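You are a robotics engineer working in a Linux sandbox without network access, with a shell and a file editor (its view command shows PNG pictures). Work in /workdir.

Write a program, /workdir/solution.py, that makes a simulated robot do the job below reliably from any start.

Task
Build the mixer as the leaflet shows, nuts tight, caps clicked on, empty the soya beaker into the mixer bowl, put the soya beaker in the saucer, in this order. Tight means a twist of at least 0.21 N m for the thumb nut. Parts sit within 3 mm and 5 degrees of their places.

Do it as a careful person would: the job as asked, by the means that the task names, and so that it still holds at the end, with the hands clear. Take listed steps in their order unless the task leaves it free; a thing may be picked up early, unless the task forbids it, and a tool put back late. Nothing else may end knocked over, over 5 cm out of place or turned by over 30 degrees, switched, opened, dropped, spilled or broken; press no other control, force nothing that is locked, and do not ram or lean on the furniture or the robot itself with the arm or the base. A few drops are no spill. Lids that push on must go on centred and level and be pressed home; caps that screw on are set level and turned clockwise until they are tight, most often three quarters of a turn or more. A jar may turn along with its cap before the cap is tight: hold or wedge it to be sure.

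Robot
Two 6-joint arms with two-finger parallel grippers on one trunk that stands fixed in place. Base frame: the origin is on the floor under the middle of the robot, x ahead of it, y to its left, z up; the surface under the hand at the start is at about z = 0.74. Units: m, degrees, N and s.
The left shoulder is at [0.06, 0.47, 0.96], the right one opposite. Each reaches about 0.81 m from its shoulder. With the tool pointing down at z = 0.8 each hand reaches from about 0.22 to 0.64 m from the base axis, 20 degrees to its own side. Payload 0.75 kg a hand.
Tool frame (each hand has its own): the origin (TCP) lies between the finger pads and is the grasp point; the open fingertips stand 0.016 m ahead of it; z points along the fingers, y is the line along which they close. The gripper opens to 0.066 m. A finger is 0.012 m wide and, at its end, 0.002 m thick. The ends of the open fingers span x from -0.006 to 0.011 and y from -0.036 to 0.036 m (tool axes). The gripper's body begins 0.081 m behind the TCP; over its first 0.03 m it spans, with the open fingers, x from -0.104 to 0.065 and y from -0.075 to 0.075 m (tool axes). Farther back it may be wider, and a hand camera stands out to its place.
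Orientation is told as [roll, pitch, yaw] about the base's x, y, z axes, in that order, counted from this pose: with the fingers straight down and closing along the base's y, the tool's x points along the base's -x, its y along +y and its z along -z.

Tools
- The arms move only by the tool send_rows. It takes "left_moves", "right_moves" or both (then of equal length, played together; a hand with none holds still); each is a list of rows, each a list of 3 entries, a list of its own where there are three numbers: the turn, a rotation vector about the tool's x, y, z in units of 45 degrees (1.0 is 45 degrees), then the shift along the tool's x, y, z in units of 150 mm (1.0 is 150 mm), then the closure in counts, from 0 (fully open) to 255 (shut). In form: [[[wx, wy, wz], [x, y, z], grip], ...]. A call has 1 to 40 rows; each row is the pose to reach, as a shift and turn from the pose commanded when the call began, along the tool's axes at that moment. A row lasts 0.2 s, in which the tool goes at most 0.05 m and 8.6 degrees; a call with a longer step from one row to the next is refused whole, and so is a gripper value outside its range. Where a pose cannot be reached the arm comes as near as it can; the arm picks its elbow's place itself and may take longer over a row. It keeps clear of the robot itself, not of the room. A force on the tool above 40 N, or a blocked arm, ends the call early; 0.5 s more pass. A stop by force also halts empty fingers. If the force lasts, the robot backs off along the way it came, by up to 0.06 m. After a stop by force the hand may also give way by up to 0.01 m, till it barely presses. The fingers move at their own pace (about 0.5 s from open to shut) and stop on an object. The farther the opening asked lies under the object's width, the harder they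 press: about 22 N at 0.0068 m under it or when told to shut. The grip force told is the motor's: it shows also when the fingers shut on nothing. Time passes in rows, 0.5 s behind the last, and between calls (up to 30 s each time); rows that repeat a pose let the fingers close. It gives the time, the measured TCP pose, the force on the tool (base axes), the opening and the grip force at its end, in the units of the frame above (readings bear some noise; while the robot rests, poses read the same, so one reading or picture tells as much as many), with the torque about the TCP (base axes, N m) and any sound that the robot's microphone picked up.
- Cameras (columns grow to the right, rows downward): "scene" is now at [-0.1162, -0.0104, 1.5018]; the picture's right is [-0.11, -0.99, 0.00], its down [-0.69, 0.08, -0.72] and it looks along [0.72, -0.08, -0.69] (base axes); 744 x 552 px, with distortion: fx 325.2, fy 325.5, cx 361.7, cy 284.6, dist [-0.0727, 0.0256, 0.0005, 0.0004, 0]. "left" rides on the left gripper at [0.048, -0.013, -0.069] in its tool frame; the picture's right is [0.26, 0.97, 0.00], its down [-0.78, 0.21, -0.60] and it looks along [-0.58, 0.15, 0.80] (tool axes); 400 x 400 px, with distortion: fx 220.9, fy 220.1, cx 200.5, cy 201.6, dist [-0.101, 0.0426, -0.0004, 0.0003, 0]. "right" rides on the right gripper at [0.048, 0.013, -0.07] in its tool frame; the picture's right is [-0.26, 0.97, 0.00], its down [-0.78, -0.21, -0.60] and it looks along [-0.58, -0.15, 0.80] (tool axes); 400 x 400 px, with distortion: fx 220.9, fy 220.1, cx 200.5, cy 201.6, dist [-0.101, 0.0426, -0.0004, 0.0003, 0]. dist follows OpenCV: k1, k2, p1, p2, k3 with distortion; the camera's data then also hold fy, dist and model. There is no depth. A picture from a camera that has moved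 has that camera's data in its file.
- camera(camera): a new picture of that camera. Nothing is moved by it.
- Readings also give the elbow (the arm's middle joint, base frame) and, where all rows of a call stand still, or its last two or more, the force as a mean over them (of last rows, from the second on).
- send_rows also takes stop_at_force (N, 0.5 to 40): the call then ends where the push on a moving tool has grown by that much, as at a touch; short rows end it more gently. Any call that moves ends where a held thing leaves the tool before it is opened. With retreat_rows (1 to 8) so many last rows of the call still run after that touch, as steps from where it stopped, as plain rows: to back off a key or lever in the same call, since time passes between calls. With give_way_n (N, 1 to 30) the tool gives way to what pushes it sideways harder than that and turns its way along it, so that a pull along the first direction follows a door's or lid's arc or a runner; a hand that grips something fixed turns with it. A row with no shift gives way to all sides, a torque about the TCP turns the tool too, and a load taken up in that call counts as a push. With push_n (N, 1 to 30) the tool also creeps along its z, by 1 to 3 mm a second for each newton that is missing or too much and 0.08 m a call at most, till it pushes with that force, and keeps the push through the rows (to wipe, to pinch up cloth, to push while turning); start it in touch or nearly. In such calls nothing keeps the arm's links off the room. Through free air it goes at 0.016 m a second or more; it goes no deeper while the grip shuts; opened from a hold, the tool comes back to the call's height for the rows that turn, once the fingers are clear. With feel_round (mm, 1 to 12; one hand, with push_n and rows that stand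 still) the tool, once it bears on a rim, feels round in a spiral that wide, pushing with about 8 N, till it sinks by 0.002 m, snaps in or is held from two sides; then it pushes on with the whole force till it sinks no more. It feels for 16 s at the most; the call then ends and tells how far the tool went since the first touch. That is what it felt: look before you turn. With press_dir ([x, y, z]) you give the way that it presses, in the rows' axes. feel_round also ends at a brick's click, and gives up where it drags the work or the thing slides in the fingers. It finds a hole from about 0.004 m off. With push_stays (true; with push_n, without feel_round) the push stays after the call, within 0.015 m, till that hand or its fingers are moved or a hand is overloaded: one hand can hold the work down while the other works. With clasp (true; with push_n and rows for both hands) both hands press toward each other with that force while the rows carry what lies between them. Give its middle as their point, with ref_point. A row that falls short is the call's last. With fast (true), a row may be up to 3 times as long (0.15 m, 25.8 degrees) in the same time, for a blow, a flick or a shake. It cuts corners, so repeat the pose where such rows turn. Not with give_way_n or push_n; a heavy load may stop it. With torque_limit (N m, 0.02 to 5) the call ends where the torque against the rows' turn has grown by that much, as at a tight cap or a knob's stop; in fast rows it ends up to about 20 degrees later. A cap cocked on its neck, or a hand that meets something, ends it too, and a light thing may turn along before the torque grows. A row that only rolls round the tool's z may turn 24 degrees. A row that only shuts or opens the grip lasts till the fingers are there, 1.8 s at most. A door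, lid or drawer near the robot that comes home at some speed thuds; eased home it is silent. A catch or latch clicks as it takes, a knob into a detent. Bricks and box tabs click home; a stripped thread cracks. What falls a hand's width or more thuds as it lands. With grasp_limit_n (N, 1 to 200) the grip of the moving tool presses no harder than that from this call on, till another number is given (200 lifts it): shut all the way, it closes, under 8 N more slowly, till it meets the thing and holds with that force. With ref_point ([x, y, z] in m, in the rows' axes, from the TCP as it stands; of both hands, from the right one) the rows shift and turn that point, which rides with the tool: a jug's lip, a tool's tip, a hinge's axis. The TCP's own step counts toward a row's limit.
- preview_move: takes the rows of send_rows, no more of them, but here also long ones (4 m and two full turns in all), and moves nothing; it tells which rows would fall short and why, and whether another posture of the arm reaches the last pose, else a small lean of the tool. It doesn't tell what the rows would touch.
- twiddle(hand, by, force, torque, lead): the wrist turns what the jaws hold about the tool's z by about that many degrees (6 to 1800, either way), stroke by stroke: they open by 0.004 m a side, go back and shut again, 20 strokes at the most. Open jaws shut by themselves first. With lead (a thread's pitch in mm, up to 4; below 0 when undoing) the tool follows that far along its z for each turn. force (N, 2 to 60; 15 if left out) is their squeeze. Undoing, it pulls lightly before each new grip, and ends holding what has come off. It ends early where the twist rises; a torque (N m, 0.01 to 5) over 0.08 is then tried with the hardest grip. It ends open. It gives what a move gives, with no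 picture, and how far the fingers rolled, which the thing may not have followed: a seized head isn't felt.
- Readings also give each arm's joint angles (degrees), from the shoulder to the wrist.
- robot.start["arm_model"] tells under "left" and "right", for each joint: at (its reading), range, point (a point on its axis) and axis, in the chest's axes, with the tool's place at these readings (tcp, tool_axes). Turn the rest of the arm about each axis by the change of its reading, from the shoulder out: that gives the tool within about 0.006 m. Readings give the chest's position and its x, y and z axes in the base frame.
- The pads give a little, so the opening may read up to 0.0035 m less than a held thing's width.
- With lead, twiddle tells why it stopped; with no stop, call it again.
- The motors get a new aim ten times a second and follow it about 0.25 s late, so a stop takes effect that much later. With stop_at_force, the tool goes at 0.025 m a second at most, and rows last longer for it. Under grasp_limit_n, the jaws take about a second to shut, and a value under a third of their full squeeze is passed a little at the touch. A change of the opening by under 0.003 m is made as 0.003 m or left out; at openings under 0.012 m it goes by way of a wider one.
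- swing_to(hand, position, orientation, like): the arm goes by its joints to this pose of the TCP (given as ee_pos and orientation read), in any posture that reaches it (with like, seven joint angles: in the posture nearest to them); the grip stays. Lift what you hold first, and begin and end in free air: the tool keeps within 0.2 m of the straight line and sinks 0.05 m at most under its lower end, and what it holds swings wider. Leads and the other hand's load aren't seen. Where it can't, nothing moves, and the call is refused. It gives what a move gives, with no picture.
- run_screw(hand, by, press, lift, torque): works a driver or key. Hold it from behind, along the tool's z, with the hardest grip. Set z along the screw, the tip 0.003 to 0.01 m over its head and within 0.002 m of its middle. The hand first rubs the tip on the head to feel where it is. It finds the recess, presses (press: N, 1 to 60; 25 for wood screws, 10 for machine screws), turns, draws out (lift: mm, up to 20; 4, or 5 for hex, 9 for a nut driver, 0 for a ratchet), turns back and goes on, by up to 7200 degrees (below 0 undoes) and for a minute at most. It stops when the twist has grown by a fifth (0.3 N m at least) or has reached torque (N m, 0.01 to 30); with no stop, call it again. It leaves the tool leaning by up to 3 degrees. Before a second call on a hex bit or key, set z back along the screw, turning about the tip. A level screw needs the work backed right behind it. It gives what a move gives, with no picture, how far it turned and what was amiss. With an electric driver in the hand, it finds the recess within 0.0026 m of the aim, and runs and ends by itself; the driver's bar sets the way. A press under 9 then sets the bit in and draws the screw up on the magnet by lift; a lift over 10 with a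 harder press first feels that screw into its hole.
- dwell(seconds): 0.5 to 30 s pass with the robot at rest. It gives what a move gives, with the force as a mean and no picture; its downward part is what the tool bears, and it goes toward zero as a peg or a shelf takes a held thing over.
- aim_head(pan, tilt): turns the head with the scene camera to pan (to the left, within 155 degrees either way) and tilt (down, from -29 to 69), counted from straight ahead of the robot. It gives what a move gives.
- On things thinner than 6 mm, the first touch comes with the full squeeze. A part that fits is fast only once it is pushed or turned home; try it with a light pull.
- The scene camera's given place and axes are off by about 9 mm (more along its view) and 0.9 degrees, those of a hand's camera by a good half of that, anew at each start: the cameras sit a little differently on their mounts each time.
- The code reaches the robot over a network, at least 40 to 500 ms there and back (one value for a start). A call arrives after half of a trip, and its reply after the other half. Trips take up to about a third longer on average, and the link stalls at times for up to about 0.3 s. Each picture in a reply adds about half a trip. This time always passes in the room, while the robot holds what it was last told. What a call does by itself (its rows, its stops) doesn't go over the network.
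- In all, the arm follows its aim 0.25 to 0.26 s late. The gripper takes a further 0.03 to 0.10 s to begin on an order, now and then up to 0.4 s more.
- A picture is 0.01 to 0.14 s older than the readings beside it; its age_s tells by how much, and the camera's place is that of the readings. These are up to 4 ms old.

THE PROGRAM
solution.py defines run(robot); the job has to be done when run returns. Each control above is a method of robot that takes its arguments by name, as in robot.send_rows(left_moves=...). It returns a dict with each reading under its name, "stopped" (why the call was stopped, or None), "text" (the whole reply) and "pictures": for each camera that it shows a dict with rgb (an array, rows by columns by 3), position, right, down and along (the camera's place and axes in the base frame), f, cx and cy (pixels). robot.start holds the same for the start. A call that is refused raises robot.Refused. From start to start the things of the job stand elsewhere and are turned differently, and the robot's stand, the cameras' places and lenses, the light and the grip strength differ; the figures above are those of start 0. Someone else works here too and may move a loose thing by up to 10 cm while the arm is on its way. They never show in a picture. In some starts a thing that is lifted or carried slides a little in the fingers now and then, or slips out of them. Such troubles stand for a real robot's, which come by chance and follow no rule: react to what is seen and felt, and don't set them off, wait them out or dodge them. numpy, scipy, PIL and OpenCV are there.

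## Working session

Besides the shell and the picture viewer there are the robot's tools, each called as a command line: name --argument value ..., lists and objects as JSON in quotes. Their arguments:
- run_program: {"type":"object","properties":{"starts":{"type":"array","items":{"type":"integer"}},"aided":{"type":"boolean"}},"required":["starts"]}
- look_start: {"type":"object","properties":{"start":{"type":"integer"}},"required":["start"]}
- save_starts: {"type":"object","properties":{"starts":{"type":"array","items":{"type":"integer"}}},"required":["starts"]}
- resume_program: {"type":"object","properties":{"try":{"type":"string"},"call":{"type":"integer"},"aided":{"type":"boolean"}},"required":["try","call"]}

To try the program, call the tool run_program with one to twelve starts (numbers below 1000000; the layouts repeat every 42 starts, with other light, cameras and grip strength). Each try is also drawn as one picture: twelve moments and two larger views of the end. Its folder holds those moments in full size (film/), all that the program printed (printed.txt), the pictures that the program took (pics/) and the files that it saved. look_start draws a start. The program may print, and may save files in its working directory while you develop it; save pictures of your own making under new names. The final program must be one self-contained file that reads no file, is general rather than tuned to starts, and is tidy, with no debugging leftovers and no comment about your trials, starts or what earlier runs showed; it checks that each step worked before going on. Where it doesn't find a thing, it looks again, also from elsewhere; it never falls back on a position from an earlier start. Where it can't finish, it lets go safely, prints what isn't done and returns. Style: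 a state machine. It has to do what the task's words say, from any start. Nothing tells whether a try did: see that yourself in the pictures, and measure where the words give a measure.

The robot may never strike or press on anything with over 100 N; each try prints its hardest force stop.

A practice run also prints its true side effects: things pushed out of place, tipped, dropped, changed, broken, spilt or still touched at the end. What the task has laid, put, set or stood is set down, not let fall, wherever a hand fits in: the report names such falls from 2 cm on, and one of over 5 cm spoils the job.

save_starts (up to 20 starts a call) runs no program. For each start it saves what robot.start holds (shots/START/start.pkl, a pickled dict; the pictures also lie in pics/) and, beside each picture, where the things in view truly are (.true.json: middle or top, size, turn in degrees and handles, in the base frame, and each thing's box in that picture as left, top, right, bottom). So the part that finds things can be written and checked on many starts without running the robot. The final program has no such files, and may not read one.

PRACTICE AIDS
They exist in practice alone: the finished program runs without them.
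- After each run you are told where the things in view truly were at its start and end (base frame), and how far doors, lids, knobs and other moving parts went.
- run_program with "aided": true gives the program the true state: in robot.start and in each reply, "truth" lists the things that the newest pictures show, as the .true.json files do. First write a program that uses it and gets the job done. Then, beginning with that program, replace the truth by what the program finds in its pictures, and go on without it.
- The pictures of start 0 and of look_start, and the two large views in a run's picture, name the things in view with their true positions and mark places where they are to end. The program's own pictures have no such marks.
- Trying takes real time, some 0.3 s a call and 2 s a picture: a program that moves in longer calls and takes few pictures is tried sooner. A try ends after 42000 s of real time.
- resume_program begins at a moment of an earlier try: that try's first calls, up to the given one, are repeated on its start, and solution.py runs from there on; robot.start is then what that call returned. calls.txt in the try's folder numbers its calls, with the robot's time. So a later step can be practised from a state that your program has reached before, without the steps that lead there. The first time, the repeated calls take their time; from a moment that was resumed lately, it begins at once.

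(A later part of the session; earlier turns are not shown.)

```bash
cd /workdir && cat src/l_walk.py && cat dev/aid.py dev/x.py
```

```text
# ---------------------------------------------------------------------------
# Walking the stand, by its posts, to where the right hand can work on it from straight above
# ---------------------------------------------------------------------------

# The stand is heavy, but a pull across one post swings it easily about the other, and a slanting pull also
# makes that other one creep after. A swing is told by the pulled post's end (1 or -1), the turn, the creep
# as a share of the arc, and the stand's places (x, y, heading) on the way.
Swing = namedtuple("Swing", "end turn creep places")
POST = POST_X * MM
PLATE = np.array([0.145, 0.075])
SWINGS = np.array([(end, sense * turn * DEG, creep) for end in (1, -1) for sense in (1, -1)
                   for turn, creep in ((6, 0), (11, 0), (17, 0), (24, 0), (32, 0), (41, 0), (17, 0.35), (32, 0.35))])


def along(angles):
    return np.stack([np.cos(angles), np.sin(angles)], -1)


def place_of(T):
    return np.r_[T[:2, 3], heading(T[:, 0])]


def pose_at(place):
    return pose(rot_z(place[2]), np.r_[place[:2], TABLE_Z])


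def post_at(places, end):
    return places[..., :2] + POST * along(places[..., 2]) * np.asarray(end)[..., None]


def swung(place, end, turn, creep):
    end, turn = np.asarray(end)[..., None], np.asarray(turn)[..., None]
    crept = 2 * POST * np.abs(turn) * np.asarray(creep)[..., None] * along(place[2] + turn[..., 0] / 2)
    middle = place[:2] + end * (crept + POST * (along(place[2] + turn[..., 0]) - along(place[2])))
    return np.concatenate([middle, place[2] + turn], -1)


def pull_heading(place, swing):
    """The way in which the post has to be pulled at a place."""
    return place[2] + np.pi * (swing.end < 0) + np.sign(swing.turn) * (np.pi / 2 - np.arctan(2 * swing.creep))


def swing_made(place, end, shift):
    """The turn and the creep that go with a shift of the pulled post."""
    spoke = 2 * POST * end * along(place[2])
    gained = norm(spoke + shift) / norm(spoke)
    turn = wrap(heading(spoke + shift) - heading(spoke)) * (1 + gained) / 2
    return turn, (gained - 1) / max(abs(turn), 2 * DEG)


def plate_distances(places, points):
    """How far the points lie outside the stand's plate, for each of its places."""
    off, axis = points - places[..., None, :2], along(places[..., None, 2])
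    beyond = np.abs(np.stack([(off * axis).sum(-1), (off * axis[..., ::-1] * [-1, 1]).sum(-1)], -1)) - PLATE
    return np.linalg.norm(np.maximum(beyond, 0), axis=-1)


def unhandiness(places, left, right):
    """How badly places suit the work: both posts are for the right hand, the middle for the left as well,
    and no post is to stand where the wrist must be to get at a far part."""
    posts = post_at(places[..., None, :], [1, -1])
    reach = np.linalg.norm(posts - right.shoulder[:2], axis=-1)
    across = np.linalg.norm(places[..., :2] - left.shoulder[:2], axis=-1)
    excess = [(reach - 0.515) / 0.03, (reach - 0.54) / 0.008, (0.31 - posts[..., 0]) / 0.02, (across[..., None] - 0.68) / 0.04]
    for thing in right.world.standing():
        outward = (thing.middle - right.shoulder)[:2]
        if thing.kind.pinches and thing.middle[1] < 0 and norm(outward) > 0.68:
            excess.append((0.125 - np.linalg.norm(posts - thing.middle[:2] + 0.14 * unit(outward), axis=-1)) / 0.015)
    return sum((np.maximum(term, 0) ** 2).sum(-1) for term in excess)


def pull_costs(hand, places, end):
    """How awkward it is to pull a post at these places; an arm reaches less far for a pull along itself."""
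    posts = post_at(places, end)
    off = posts - hand.shoulder[:2]
    radial = np.abs((unit(off) * along(places[..., 2] + np.pi / 2)).sum(-1))
    beyond = np.linalg.norm(off, axis=-1) - (0.72 - 0.07 * soft(radial, 0.5, 1))
    return np.where((beyond < 0) & (posts[..., 0] > 0.27), soft(beyond, -0.06, 0), np.inf)


def plan_walks(hands, stand):
    """Walks, best first, as their cost, their swings and the things that have to make way."""
    world, start = stand.world, place_of(stand.pose)
    things, outlines = [thing for thing in world.standing(stand) if thing.loose], []
    for thing in things:
        points = apply(thing.pose, thing.shape.cloud)
        points = points[points[:, 2] < TABLE_Z + 0.14, :2]
        outlines.append(points[np.unique(np.round(points / 0.02), axis=0, return_index=True)[1]].astype(np.float32))
    bother = np.array([{"bridge": 3, "bowl": 4}.get(thing.name, 1.5) if thing.kind.pinches else 1e3 for thing in things])
    bother += 2 * np.array([thing.stuck for thing in things])
    beam, taken = [(0.0, start, [], np.zeros(len(things), bool))], set()
    walks, (end, turn, creep) = [(unhandiness(start, *hands), [], beam[0][3])], SWINGS.T
    margins = np.array([np.clip(plate_distances(start, outline).min() - 2 * MM, MM, 0.02) for outline in outlines])
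    for _ in range(8):
        steps = []
        for spent, place, swings, hit in beam:
            places = np.stack([swung(place, end, turn * share, creep) for share in (0, 0.25, 0.5, 0.75, 1)], 1)
            cost = spent + 1 + 0.5 * np.abs(turn) + 5 * creep
            cost += np.min([pull_costs(hand, places, end[:, None]).max(1) for hand in hands], 0)
            corners = places[:, -1, 0] - np.abs(along(places[:, -1, 2])) @ PLATE
            ranks = cost + 2 * np.log1p(unhandiness(places[:, -1], *hands))
            steps += [[ranks[k], cost[k], hit, swings + [Swing(*SWINGS[k], places[k])]]
                      for k in np.flatnonzero(np.isfinite(cost) & (corners > world.table[0, 0] + 0.01))]
        swept = np.array([step[3][-1].places[1:] for step in steps], np.float32).reshape(-1, 4, 3)
        room = np.array([plate_distances(swept, outline).min((1, 2)) for outline in outlines]).T
        for step, hit in zip(steps, room < margins):
            step[2] = step[2] | hit
            step[0] += step[2] @ bother
        beam = []
        for rank, spent, hit, swings in sorted(steps, key=first):
            place = swings[-1].places[-1]
            walks.append((spent + hit @ bother + unhandiness(place, *hands), swings, hit))
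            cell = tuple(np.round(place / [0.015, 0.015, 0.1]))
            if rank < 1e3 and cell not in taken and len(beam) < 200:
                taken.add(cell)
                beam.append((spent, place, swings, hit))
        if not beam or min(beam, key=first)[0] > min(walks, key=first)[0]:
            break
    return [(cost, swings, list(itertools.compress(things, hit)))
            for cost, swings, hit in sorted(walks, key=first)[:400] if cost < 1e3]


def plan_pull(hands, stand, swing, *gone):
    """The hand and the tool's first pose for a swing, with the post crossing a finger that pushes it; or None."""
    obstacles, options = stand.world.obstacles(stand, *gone), []
    obstacles.add(BARE_POST, pose(p=np.r_[post_at(swing.places[0], -swing.end), TABLE_Z]))
    posts, ahead = post_at(swing.places, swing.end), pull_heading(swing.places[2], swing)
    leans = 30, 45, 58, -30, -45, -58
    for skew_angle, side, lean, height in itertools.product(range(-45, 46, 15), (90, -90), leans, (0.06, 0.085)):
        R = rot_z(ahead + (side + skew_angle) * DEG) @ rot_y(lean * DEG) @ TOOL_DOWN
        poses = [pose(R, np.r_[post, TABLE_Z + height] - R @ [PAD_X, 0, -2 * MM]) for post in posts]
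        poses = np.array([backed(poses[0], 0.05)] + poses)
        for hand in hands:
            cost = hand.strain(poses).max() + 0.3 * hand.view_cost(poses[1]) + (skew_angle / 40) ** 2 + 10 * height
            options.append((cost, hand, poses))
    for cost, hand, poses in sorted(options, key=first):
        if cost < 12 and all(hand.clearance(obstacles, T, 0.034) > 0.012 for T in poses):
            return hand, poses[1]
    return None


def pull(hand, stand, swing, grasp):
    """Takes the post and draws it round the other one, pushing harder only as long as it lags."""
    local = inv(stand.pose) @ grasp
    hand.set_grip(0.034)
    for back in (0.05, 0.025):
        (hand.travel if back > 0.03 else hand.move)(backed(stand.pose @ local, back))
        if not hand.look(stand) and not hand.look(stand):
            raise Setback("the stand is not where it was seen")
    hand.move(stand.pose @ local, 0.01)
    hand.settle(stand.pose @ local, across=2 * MM, along=3 * MM, lean=2 * DEG, tries=2)
    hand.check()
    hand.set_grip(0, 2)
    try:
        if not 3 * MM < hand.gap < 12 * MM:
            raise Setback("the fingers did not close on the post")
        start, place, sense = hand.pose, place_of(stand.pose), np.sign(swing.turn)
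        force, turned, stops = 0.0, 0.0, 0
        for _ in range(8 + int(abs(swing.turn) / (2 * DEG))):
            aim = sense * min(abs(swing.turn), sense * turned + 4.5 * DEG)
            goal = swung(place, swing.end, aim, swing.creep)
            shift, ahead = post_at(goal, swing.end) - post_at(place, swing.end), along(pull_heading(goal, swing))
            hand.bear(hand.readings_for(nudged(start, np.r_[shift, 0, 0, 0, 0])), force * np.r_[ahead, 0], np.zeros(3))
            turned = swing_made(place, swing.end, (hand.pose - start)[:2, 3])[0]
            force = 0.0 if hand.stopped else np.clip(force + 45 * sense * (aim - turned), 0, 26)
            stops += bool(hand.stopped)
            if sense * (swing.turn - turned) < DEG or stops > 1 or hand.gap < 3 * MM:
                break
        hand.relax(3)
        place = swung(place, swing.end, *swing_made(place, swing.end, (hand.pose - start)[:2, 3]))
        A = np.eye(6)
        A[:3, 3:] = skew(np.r_[along(place[2]) * POST * swing.end, 0])
        stand.reset(stand.estimator, pose_at(place), A @ variances([5, 5, 0.2], [0.05, 0.05, 1.5 + 5 * abs(turned)]) @ A.T)
    finally:
        hand.set_grip(0.04, 2)
        hand.withdraw(0.05)
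import pickle,os,io,time,sys,traceback
np.set_printoptions(precision=1,suppress=True,linewidth=200)
NAMES={'mixer stand':'stand','mixer bowl':'bowl','mixer paddle':'paddle','mixer bridge':'bridge','long sleeve':'sleeve','shaft bush':'bush','mixer crank':'crank','thumb nut':'nut','shaft cap':'shaft cap','crank cap':'crank cap','soya beaker':'beaker','saucer':'saucer','peg board':'board'}
RESUME=None; UNTIL=None
class Spy:
    def __init__(self,robot): self.r=robot; self.start=robot.start; self.Refused=robot.Refused; self.n=0; self.t=0; self.last=None; self.truth=None
    def __getattr__(self,name):
        f=getattr(self.r,name)
        def g(**k):
            self.n+=1; r=f(**k); self.t=r.get('t',self.t)
            if name!='camera': self.last=r
            else: self.truth=r.get('truth')
            ex={a:b for a,b in r.items() if not a.startswith(('left','right','chest','head','stop')) and a not in('t','text','truth','pictures') and b}
            if ex: log('   ++',str(ex)[:200])
            if r.get('stopped') and 'torque_limit' not in k: log('   !!',r['stopped'][11:90])
            return r
        return g
SPY=None; LOGF=None
def log(*a): print('%5d'%SPY.n,*a,file=LOGF,flush=True)
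def save(name,obj):
    class P(pickle.Pickler):
        def persistent_id(s,o):
            if o is SPY: return 'robot'
            if isinstance(o,Picture): return 'pic'
            if isinstance(o,type) and globals().get(o.__name__) is o and o.__module__==Spy.__module__: return 'c:'+o.__name__
            if isinstance(o,Shape): return 's:'+next(n for n,x in shapes().items() if x is o)
    with open(f'ck/{name}.pkl','wb') as f: P(f).dump((SPY.n,obj))
def shapes(): return {**{n:k.shape for n,k in KINDS.items()},'PEG':PEG,'MIXER':MIXER}
def load(path):
    class U(pickle.Unpickler):
        def persistent_load(s,i): return SPY if i=='robot' else None if i=='pic' else shapes()[i[2:]] if i[0]=='s' else globals()[i[2:]]
    SPY.n,obj=U(open(path,'rb')).load()
    for t in obj.world.things: t.__dict__.setdefault('stuck',0)
    for t in obj.steps: t.__dict__.setdefault('presses',0)
    for t in obj.hands: t.__dict__.setdefault('clicked',False)
    obj.__dict__.setdefault('gathered',True)
    return obj
def show(view,things,name):
    z=2; im=np.clip(view.level*np.array([200,180,150])*0.9,0,255).astype(np.uint8)[:,:,::-1]; im=cv2.resize(np.ascontiguousarray(im),None,fx=z,fy=z,interpolation=cv2.INTER_CUBIC)
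    for t,ok in things.items():
        c=Contour(view,t.shape,inv(view.pose)@t.pose,blockers_for(t,view.pose))
        for u,v in np.round((c.pixels[::2]+.5)*z-.5).astype(int): im[v:v+2,u:u+2]=(255,0,255) if ok else (0,0,255)
    cv2.putText(im,name,(5,25),0,.9,(0,255,255),2); cv2.imwrite('look/'+name+'.jpg',im)
def wrapped(owner,name):
    def deco(f):
        old=getattr(owner,name) if owner else globals()[name]
        new=lambda *a,**k:f(old,*a,**k)
        setattr(owner,name,new) if owner else globals().__setitem__(name,new)
    return deco
LOOKLOG=[]; FITS={}
@wrapped(Fit,'__init__')
def _(old,self,picture,shape,*a,**k):
    old(self,picture,shape,*a,**k); FITS[id(shape)]=max(FITS.get(id(shape),0),self.support)
@wrapped(Hand,'look')
def _(old,self,*w,**k):
    FITS.clear(); r=old(self,*w,**k); show(self.view,self.seen,'%04d'%SPY.n); v=self.view
    LOOKLOG.append(dict(n=SPY.n,side=self.side,q=v.q,gap=v.gap,cam=v.pose,key=int(v.rgb.astype(np.int64).sum()),tc=v.rgb[9,9]/np.maximum(v.level[9,9],1e-9),wanted=[t.name for t in w],seen=[(t.name,ok) for t,ok in self.seen.items()],truth=SPY.truth,est=[(t.name,t.pose,t.held) for t in self.world.things if t.known]))
    bad=['%s:%s %.2f'%(t.name,ok,FITS.get(id(t.shape),0)) for t,ok in self.seen.items() if ok is False or (not ok and t in w)]
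    if bad: log('   look',*bad)
    return r
@wrapped(None,'pick_up')
def _(old,thing,plan):
    log('  pick',thing.name,plan.hand.side,'cost %.1f lean %d w %.0f'%(plan.cost,plan.grasp.lean,plan.grasp.pinch.width*1e3),thing.middle*1e3,'->',plan.target[:3,3]*1e3); old(thing,plan); log('   gap %.1f'%(plan.hand.gap*1e3),'in hand',(thing.local-inv(plan.grasp.held))[:3,3]*1e3,'turn',pose_gap(thing.local,inv(plan.grasp.held))[3:]/DEG)
@wrapped(None,'pull')
def _(old,hand,stand,drag,grasp):
    p0=place_of(stand.pose); old(hand,stand,drag,grasp); log('  pull',hand.side,drag.end,round(drag.turn/DEG),'creep'*bool(drag.creep),p0*[1e3,1e3,57.3],'want',drag.places[-1]*[1e3,1e3,57.3],'guess',place_of(stand.pose)*[1e3,1e3,57.3])
@wrapped(None,'drag')
def _(old,thing,plan):
    log('  drag',thing.name,plan.hand.side,thing.pose[:3,3]*1e3,'->',plan.target[:3,3]*1e3); old(thing,plan)
@wrapped(None,'find')
def _(old,thing,*a):
    r=old(thing,*a)
    if not r or thing.merit<.7 or JOB.surveys>1 or len(a)>1: log('  find',thing.name,r,'%.2f'%thing.merit,thing.middle*1e3)
    return r
@wrapped(None,'make_out')
def _(old,thing,views):
    r=old(thing,views); show(views[-1],{thing:r},'%04dm'%SPY.n); log('  make_out',thing.name,r,'%.2f'%thing.merit,'axis',thing.pose[:3,2]*10); return r
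def at(F): return (F.thing.pose-F.seat.parent.pose@F.local)[:3,3]*1e3
Fitting.pecked=lambda F,entry:log('   peck off',F.offset[:2]*1e3,'at',at(F))
@wrapped(Fitting,'rattle')
def _(old,F,*a,**k): h=F.height; old(F,*a,**k); log('   rattle %.1f'%(h*1e3),at(F))
@wrapped(Fitting,'let_go')
def _(old,F):
    a=at(F); r=old(F); log('   let go at',a,'seen',r,(F.thing.local-F.seat.local)[:3,3]*1e3); return r
@wrapped(Arm,'bear')
def _(old,h,q,force,point):
    r=old(h,q,force,point); log('    bear',force,'at',apply(h.pose,point)*1e3,'read',h.force,'gap %.1f'%(h.gap*1e3)); return r
@wrapped(Arm,'send')
def _(old,h,c,**o):
    q=h.q[5]; r=old(h,c,**o)
    if 'torque_limit' in o: log('    stroke %.0f twist %.2f gap %.1f'%((h.q[5]-q)/DEG,h.twist,h.gap*1e3),h.stopped and h.stopped[:30] or '')
    return r
@wrapped(Arm,'relax')
def _(old,h,*a):
    if h.twist<-.25: log('    final twist %.2f'%h.twist)
    return old(h,*a)
def run(robot):
    global SPY,LOGF,JOB
    SPY=Spy(robot); LOGF=open('dev.log','w'); os.makedirs('ck',exist_ok=True); os.makedirs('look',exist_ok=True)
    if RESUME: JOB=job=load(RESUME); state=job.choose
    else: JOB=job=Job(SPY); state=job.wake
    try:
        while state:
            if state.__name__=='choose': save('%04d'%SPY.n,job)
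            else: log('== %s'%state.__name__,'(%s)'%(job.left_to_do() or [''])[0],'t %.0f'%SPY.t,*[place_of(job.stand.pose)*[1e3,1e3,57.3]]*(state.__name__=='walk_stand'))
            if UNTIL and UNTIL(job,state): break
            try: state=state()
            except (Setback,robot.Refused) as e:
                log('SETBACK',e,'/'.join(f.name for f in traceback.extract_tb(e.__traceback__)[1:] if f.name not in('<lambda>','_')))
                job.setbacks[job.left_to_do()[:1]]+=1; state=job.recover if job.setbacks[job.left_to_do()[:1]]<min(MOST_SETBACKS,6) else job.give_up
    except Exception: log(traceback.format_exc()); print('CRASH')
    pickle.dump(LOOKLOG,open('looks.pkl','wb'))
    log('stand',place_of(job.stand.pose)*[1e3,1e3,57.3],'t %.0f'%SPY.t,'setbacks',sum(job.setbacks.values()))
RESUME='/workdir/runs/051_start76/ck/0739.pkl'
def UNTIL(job,state): return state.__name__=='fetch' or sum(job.setbacks.values())>0
@wrapped(Arm,'ramp')
def _(old,h,c,a,b):
    r=old(h,c,a,b); log('    ramp cmd %.1f q6 %.1f twist %.2f gap %.1f grip %.1f'%(h.command[5]/DEG,h.q[5]/DEG,h.twist,h.gap*1e3,r['right_grasp_force']),h.pose[:3,3]*1e3); return r
```

```bash
cd /workdir && cat src/f_arm.py && cat src/h_world.py
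```

```text
# ---------------------------------------------------------------------------
# The arms: kinematics, and moves that allow for the joints' play
# ---------------------------------------------------------------------------

class Setback(Exception):
    """A step did not work as meant; the state machine decides how to go on."""


class NoViewpoint(Setback):
    """There is no place from which to look at something."""


class NoWay(Setback):
    """No way was found to take or move a thing."""


def orientation_matrix(roll_pitch_yaw):
    return Rotation.from_euler("xyz", roll_pitch_yaw, degrees=True).as_matrix() @ TOOL_DOWN


def raised(T, height):
    return T + np.outer([0, 0, height, 0], [0, 0, 0, 1])


def within(miss, allowed):
    return norm(miss[:2]) < allowed[0] and (np.abs(miss) < allowed).all()


class Arm:
    UPPER, CRANKED, FOREARM, HAND = 0.30585, 11.227 * DEG, 0.3, 0.1998
    LOWEST = np.radians([-120, -95, 14, -150, 18, -168])
    HIGHEST = np.radians([120, 67, 165, 150, 120, 168])
    EASY = np.radians([[-90, -60, 50, -60, 45, -110], [90, 50, 140, 60, 110, 110], [30, 20, 20, 60, 20, 50]])
    OFFSETS = np.radians([1.0, 0.4, 0.5, 2.6, 2.0, 2.6])
    WANDER = np.radians([0.04, 0.04, 0.06, 0.08, 0.08, 0.08])
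    SCATTER = np.radians([0.09, 0.13, 0.18, 0.13, 0.16, 0.13])
    LEARNABLE = np.radians([[0.8, 1.8, 3.0, 2.0, 2.0, 1.5], [0.1, 0.5, 0.3, 0.12, 0.15, 0.12]]).T
    STIFFNESS = np.array([130, 180, 180, 35, 35, 7.4])
    OPENING = 0.066

    def __init__(self, robot, estimator, side):
        self.robot, self.estimator, self.side = robot, estimator, side
        self.sign = 1 if side == "right" else -1
        self.shoulder = np.array([0.06, -0.47 * self.sign, 0.96])
        self.errors = np.zeros(15)
        self.index = estimator.enrol(self, np.diag(np.r_[self.OFFSETS, self.WANDER, 0.005, 0.005, 0.001] ** 2))
        self.q = None
        self.read(robot.start)
        self.command = self.q.copy()
        self.learnt, self.doubt = np.zeros((6, 2)), np.tile(np.diag([25.0, 0.5]), (6, 1, 1))
        self.grip, self.held, self.stopped, self.clicked = 0, None, None, False

    # Kinematics. Joint vectors are readings; poses are true ones, as far as the filter knows.

    def chain(self, q):
        """The nominal tool pose, and each joint's axis and a point on it."""
        turret = rot_z(q[0])
        elbow = self.shoulder + (turret @ rot_y(q[1] + self.CRANKED))[:, 2] * self.UPPER
        forearm = turret @ rot_y(q[1] + q[2])
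        wrist = elbow + forearm[:, 2] * self.FOREARM
        rolled = forearm @ rot_z(q[3])
        R = rolled @ rot_y(q[4]) @ rot_z(q[5])
        axes = np.array([UP, turret[:, 1], turret[:, 1], forearm[:, 2], rolled[:, 1], R[:, 2]])
        points = np.array([self.shoulder, self.shoulder, elbow, wrist, wrist, wrist])
        return pose(R, wrist + R[:, 2] * self.HAND), axes, points

    def inverse(self, T):
        """The nominal joint angles for a tool pose, or for an array of them."""
        w = T[..., :3, 3] - T[..., :3, 2] * self.HAND - self.shoulder
        a, b, d = self.UPPER, self.FOREARM, np.linalg.norm(w, axis=-1)
        lift = np.arccos(np.clip((a * a + d * d - b * b) / (2 * a * d), -1, 1))
        bend = np.arccos(np.clip((d * d - a * a - b * b) / (2 * a * b), -1, 1))
        q1, q2 = np.arctan2(w[..., 1], w[..., 0]), np.arccos(w[..., 2] / d) - lift - self.CRANKED
        q3 = bend + self.CRANKED
        c1, s1, c, s = (f(angle)[..., None] for angle in (q1, q2 + q3) for f in (np.cos, np.sin))
        outward, y = c1 * T[..., 0, :3] + s1 * T[..., 1, :3], c1 * T[..., 1, :3] - s1 * T[..., 0, :3]
        x, z = c * outward - s * T[..., 2, :3], s * outward + c * T[..., 2, :3]
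        return np.stack([q1, q2, q3, np.arctan2(y[..., 2], x[..., 2]), np.arccos(np.clip(z[..., 2], -1, 1)),
                         np.arctan2(z[..., 1], -z[..., 0])], -1)

    def shift(self, step):
        self.errors += step

    def tool_at(self, q):
        T = self.chain(q + self.errors[:6] + self.errors[6:12])[0]
        T[:3, 3] += self.errors[12:]
        return T

    @property
    def pose(self):
        return self.tool_at(self.q)

    def locate(self):
        _, axes, points = self.chain(self.q + self.errors[:6])
        twists = np.vstack([cross(points + self.errors[12:], axes).T, axes.T])
        J = self.estimator.locate()[1]
        J[:, self.index] = np.hstack([twists, twists, np.eye(6, 3)])
        return self.pose, J

    def readings_for(self, T):
        return self.inverse(T - pose(np.eye(3), self.errors[12:]) + np.eye(4)) - self.errors[:6] - self.errors[6:12]

    def solve(self, T, margin=0.0):
        """The readings at which the tool truly is at T, or None if it can't get there."""
        q = self.readings_for(T)
        return q if (q > self.LOWEST + margin).all() and (q < self.HIGHEST - margin).all() else None

    def strain(self, T):
        """How awkward tool poses are for the arm; infinite where they are out of reach."""
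        q = self.readings_for(T)
        beyond = np.maximum(0, np.maximum(self.EASY[0] - q, q - self.EASY[1])) / self.EASY[2]
        reached = ((q > self.LOWEST + 2.5 * DEG) & (q < self.HIGHEST - 2.5 * DEG)).all(-1)
        return np.where(reached, (beyond ** 2).sum(-1), np.inf)

    # Readings

    def note(self, T):
        """Takes in a read tool pose; the part of the arm's error that wanders fades with travel."""
        q = self.inverse(T)
        if self.q is not None:
            keep = np.exp(-norm(q - self.q) / (40 * DEG) - 0.01)
            wander = slice(self.index.start + 6, self.index.start + 12)
            self.errors[6:12] *= keep
            self.estimator.replace(wander, keep * np.eye(len(self.estimator.P))[wander])
            self.estimator.P[wander, wander] += (1 - keep ** 2) * np.diag(self.WANDER ** 2)
        self.q = q

    def read(self, reply):
        side = self.side
        self.read_pose = pose(orientation_matrix(reply[side + "_orientation"]), reply[side + "_ee_pos"])
        self.gap, self.force = reply[side + "_finger_gap"], np.array(reply[side + "_ft_force"])
        self.twist = self.read_pose[:3, 2] @ reply[side + "_ft_torque"]
        self.note(self.read_pose)
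        return reply

    # Moves

    def play(self, q):
        """The middle and half the width of the band, counted from the command, in which the readings rest."""
        T, axes, points = self.chain(q)
        moment = 9 * (points[3] + T[:3, 2] * 0.085 - points)
        moment[1:3] += 7.75 * (points[2] - points[1:3]) + 4 * (points[3] - points[1:3])
        load = (cross(moment, -UP) * axes).sum(1)
        sag = [0, 0.25, 0.4, 0, 0, 0] + load * [0, 0.14, 0, 0.45, 0.3, 0]
        half = [0.14, 0.5, 0.42, 0.15, 0.18, 0.15] + load * [0, 0.08, 0, 0, 0, 0]
        return sag * DEG + self.learnt[:, 0], half * DEG + self.learnt[:, 1]

    def learn_play(self, miss, sense, travel):
        """A small Kalman filter for each joint. The band's middle changes with the posture."""
        keep = np.exp(-travel / 0.25 - 0.002)
        self.doubt[:, 0, 0] += (1 - keep ** 2) * (25 - self.doubt[:, 0, 0])
        self.doubt[:, [0, 1], [1, 0]] *= keep
        dragged = (sense == 0) & (np.abs(miss) > 0.15 * DEG)
        sense = np.where(dragged, np.sign(miss), sense)
        h = np.column_stack([np.abs(sense), -sense])
        Ph = np.einsum("jab,jb->ja", self.doubt, h)
        gain = Ph / (1 + (h * Ph).sum(1, keepdims=True))
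        self.doubt -= gain[:, :, None] * Ph[:, None]
        self.learnt = np.clip(self.learnt + gain * miss[:, None], -self.LEARNABLE, self.LEARNABLE)

    def commands_along(self, path):
        """Commands that make the readings follow path, where that ends, and which way each joint went last."""
        commands, last, sense = [], self.q, np.zeros(6)
        for q in path:
            moving = np.abs(q - last) > 0.02 * DEG
            sense = np.where(moving, np.sign(q - last), sense)
            sag, half = self.play(q)
            if not commands:
                commands.append(last - sag + sense * half)
            last = np.where(moving, q, last)
            commands.append(last - sag + sense * half)
        return commands, last, sense

    def rows_for(self, commands):
        """Splits the commands into steps that a row may take."""
        steps, last = [], self.command
        for q in commands:
            count, load = 0, 1.0
            while load >= 1:
                count = int(max(count, 1) * load - 1e-9) + 1
                part = [last + (q - last) * k / count for k in range(count + 1)]
                tools = [self.chain(p)[0] for p in part]
                gaps = [pose_gap(a, b) for a, b in zip(tools, tools[1:])]
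                turn = 8.3 * DEG if (q != last)[:5].any() else 23 * DEG
                load = max(max(norm(gap[:3]) / 0.048, norm(gap[3:]) / turn) for gap in gaps)
            steps += part[1:]
            last = q
        return steps

    def send(self, commands, **options):
        """Plays joint commands; returns the last reply."""
        steps = self.rows_for(commands)
        while True:
            batch, steps = steps[:40], steps[40:]
            back = inv(self.chain(self.command)[0])
            rows = [[list(rot_log(D[:3, :3]) / (45 * DEG)), list(D[:3, 3] / 0.15), self.grip]
                    for D in (back @ self.chain(q)[0] for q in batch)]
            reply = self.read(self.robot.send_rows(**{self.side + "_moves": rows}, **options))
            self.command = batch[-1]
            self.clicked |= any(word in str(reply.get("heard")) for word in ("snap", "click"))
            self.stopped = reply["stopped"] or next((key for key in reply if "out of reach" in key), None)
            if self.stopped:
                self.command = self.q.copy()
            if self.stopped or not steps:
                return reply

    def follow(self, path, rest=3, contact=False, **options):
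        """Moves along a path of readings and ends with the motors at ease. Free moves teach it the play."""
        travel = 0.4 * norm((path[-1] - self.q)[:5])
        if travel > 0.1:
            self.learnt[:, 0] *= 0.3
        commands, end, sense = self.commands_along(path)
        reply = self.send(commands + commands[-1:] * rest + [end - self.play(end)[0]], **options)
        self.learn_play(*((0 * end, 0 * sense) if self.stopped or contact else (self.q - end, sense)), travel)
        return reply

    def ramp(self, command, rows, rest):
        return self.send([self.command + (command - self.command) * min(1, (k + 1) / rows) for k in range(rows + rest)])

    def relax(self, rows=1):
        """Takes the load off the motors where the arm stands."""
        return self.ramp(self.q - self.play(self.q)[0], rows, rows > 1)

    def bear(self, q, force, point):
        """Commands the posture q, and so far beyond it that a point of the tool pushes with the force."""
        torques = force @ self.levers(point)[:3]
        sag, half = self.play(q)
        return self.ramp(q - sag + np.clip(torques, -1, 1) * half + torques / self.STIFFNESS, 2, 2)

    def straight(self, goal, step=0.02, start=None):
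        """Readings along the straight way to goal, or None."""
        start = self.pose if start is None else start
        gap = pose_gap(goal, start)
        count = int(max(norm(gap[:3]), norm(gap[3:]) * 0.2) / step) + 1
        path = [self.solve(nudged(start, gap * (k + 1) / count), -2 * DEG) for k in range(count)]
        if any(q is None for q in path):
            return None
        return path if np.abs(np.diff([self.readings_for(start)] + path, axis=0)).max() < 30 * DEG else None

    def move(self, goal, step=0.02, **options):
        path = self.straight(goal, step)
        if path is None:
            raise Setback("a straight move is out of reach")
        return self.follow(path, **options)

    def levers(self, point):
        """How a point of the tool shifts, and how the tool turns, with each joint."""
        T, axes, points = self.chain(self.q + self.errors[:6])
        return np.vstack([cross(axes, apply(T, point) - points).T, axes.T])

    def miss(self, goal, point):
        return np.r_[apply(goal, point) - apply(self.pose, point), pose_gap(goal, self.pose)[3:]]

    def trim(self, miss, levers, allowed):
        """The change of readings that best makes up for a miss. Each joint that moves adds scatter."""
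        miss, J = miss / allowed, levers / allowed[:, None]
        best = miss @ miss, np.zeros(6)
        for choice in range(1, 64):
            free, dq = [j for j in range(6) if choice >> j & 1], np.zeros(6)
            dq[free] = np.linalg.lstsq(J[:, free], miss, rcond=1e-3)[0]
            cost = norm(J @ dq - miss) ** 2 + 0.5 * norm((J * self.SCATTER)[:, free]) ** 2
            if cost < best[0]:
                best = cost, dq
        return best[1]

    def settle(self, goal, point=(0, 0, 0), across=MM, along=2 * MM, lean=DEG, tries=5, hover=0.0):
        """Brings a point of the tool to its place in goal, or to where a dip by hover will take it there."""
        allowed = np.array([across, across, along, lean, lean, lean])
        for _ in range(tries):
            miss, levers = self.miss(goal, point), self.levers(point)
            if hover:
                shear = np.eye(6)
                shear[:2, 2] = -levers[:2, 1] / levers[2, 1]
                miss, levers = shear @ miss + np.eye(6)[2] * hover, shear @ levers
            dq = self.trim(miss, levers, allowed)
            if within(miss, allowed) or not dq.any():
                break
            self.follow([self.q + dq])
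            if self.stopped:
                break

    def dip(self, point, depth):
        """Lowers a point of the tool by the shoulder alone, which bears lightly on whatever stops it."""
        step = -np.eye(6)[1] * depth / self.levers(point)[2, 1]
        self.follow([self.q + step / 2, self.q + step], 4, depth > 0)

    def set_grip(self, gap, rows=1, **options):
        self.grip = int(np.clip(round(255 * (1 - gap / self.OPENING)), 0, 255))
        return self.send([self.command] * rows, **options)

    def swing(self, T):
        """A long move through free air that also puts the command at a known place."""
        angles = Rotation.from_matrix(T[:3, :3] @ TOOL_DOWN).as_euler("xyz", degrees=True)
        self.read(self.robot.swing_to(hand=self.side, position=list(T[:3, 3]), orientation=list(angles)))
        self.command = self.inverse(T)


# ---------------------------------------------------------------------------
# The table and what stands on it
# ---------------------------------------------------------------------------

CELL = 4 * MM
CELLS = np.mgrid[0.14:0.92:CELL, -0.78:0.54:CELL].transpose(1, 2, 0)


def read_map(image, points):
    """The values of a map over CELLS at a table of points."""
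    return sample(image.astype(np.float32), ((points[..., :2] - CELLS[0, 0]) / CELL)[..., ::-1])


class Obstacles:
    FAR = 0.03

    def __init__(self, bodies, wall):
        self.wall, self.clouds = wall, []
        for body in bodies:
            self.add(*body)

    def add(self, shape, T):
        self.clouds.append((apply(T, shape.centre), shape.radius, apply(T, shape.cloud)))

    def clearance(self, shape, T):
        """How near a shape at T comes to the table, the wall at its right or any of the things."""
        centre, back, low = apply(T, shape.centre), inv(T), apply(T, shape.corners).min(0)
        least = min(self.FAR, low[2] - TABLE_Z, low[1] - self.wall)
        for middle, radius, cloud in self.clouds:
            if norm(middle - centre) < radius + shape.radius + least:
                least = shape.distance(apply(back, cloud), least)
        return least


class Relief:
    """A map of how high the obstacles reach, to try many poses of a shape at once."""

    def __init__(self, obstacles):
        heights = np.full(CELLS.shape[:2], TABLE_Z)
        heights[(CELLS[..., 0] < 0.2) | (CELLS[..., 1] < obstacles.wall)] = 1.0
        for _, _, cloud in obstacles.clouds:
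            np.maximum.at(heights, self.cells(cloud), cloud[:, 2])
        self.heights = cv2.dilate(heights, cv2.getStructuringElement(cv2.MORPH_ELLIPSE, (5, 5)))

    @staticmethod
    def cells(points):
        return tuple(np.clip(np.round((points[..., k] - CELLS[0, 0, k]) / CELL).astype(int), 0, CELLS.shape[k] - 1)
                     for k in (0, 1))

    def headroom(self, shape, poses):
        rooms = []
        for some in np.array_split(poses, len(poses) // 200 + 1):
            points = shape.cloud[::2] @ some[:, :3, :3].transpose(0, 2, 1) + some[:, None, :3, 3]
            rooms.append((points[..., 2] - self.heights[self.cells(points)]).min(1))
        return np.concatenate(rooms)


class World:
    SUPPORTS = {"board": 8 * MM, "stand": PLATE_TOP * MM}

    def __init__(self):
        self.estimator = Estimator()
        self.things = [Thing(self, name) for name in KINDS for _ in range(1 + (name in ("sleeve", "nut")))]
        self.table = np.array([[0.17, -0.74], [0.9, 0.47]])
        self.wall = -0.64
        self.pegs, self.reserved = [], []

    def all(self, name):
        return [thing for thing in self.things if thing.name == name]

    def __getitem__(self, name):
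        return self.all(name)[0]

    def standing(self, *but):
        return [thing for thing in self.things if thing.known and not thing.held and thing not in but]

    def obstacles(self, *but, foresee=False):
        """With foresee, also the room that is kept for the mixer."""
        bodies = [(thing.shape, thing.pose) for thing in self.standing(*but)]
        return Obstacles(bodies + self.pegs + self.reserved * foresee, self.wall)

    def room_map(self, *but):
        """For each cell of the table, how far it is to the nearest thing or edge."""
        free = self.on_table(CELLS).astype(np.uint8)
        for _, _, cloud in self.obstacles(*but, foresee=True).clouds:
            outline = cv2.convexHull(np.round((cloud[:, 1::-1] - CELLS[0, 0, ::-1]) / CELL).astype(np.int32))
            cv2.fillConvexPoly(free, outline, 0)
        return cv2.distanceTransform(free, cv2.DIST_L2, 5) * CELL

    def on_table(self, points, margin=0.0):
        return ((points[..., :2] > self.table[0] + margin) & (points[..., :2] < self.table[1] - margin)).all(-1)

    def floor_at(self, xy):
        """The height on which a thing would rest there."""
        for name, height in self.SUPPORTS.items():
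            base = self[name]
            inside = np.abs(apply(inv(base.pose), np.r_[xy[:2], TABLE_Z])[:2]) < base.shape.corners.max(0)[:2]
            if base.known and inside.all():
                return TABLE_Z + height
        return TABLE_Z


def resting_pose(shape, R, xy, floor):
    """The pose in which a shape, turned by R, rests on the floor with its middle over xy."""
    return pose(R, np.r_[xy - (R @ shape.centre)[:2], floor - min(0, (shape.corners @ R[2]).min())])
```

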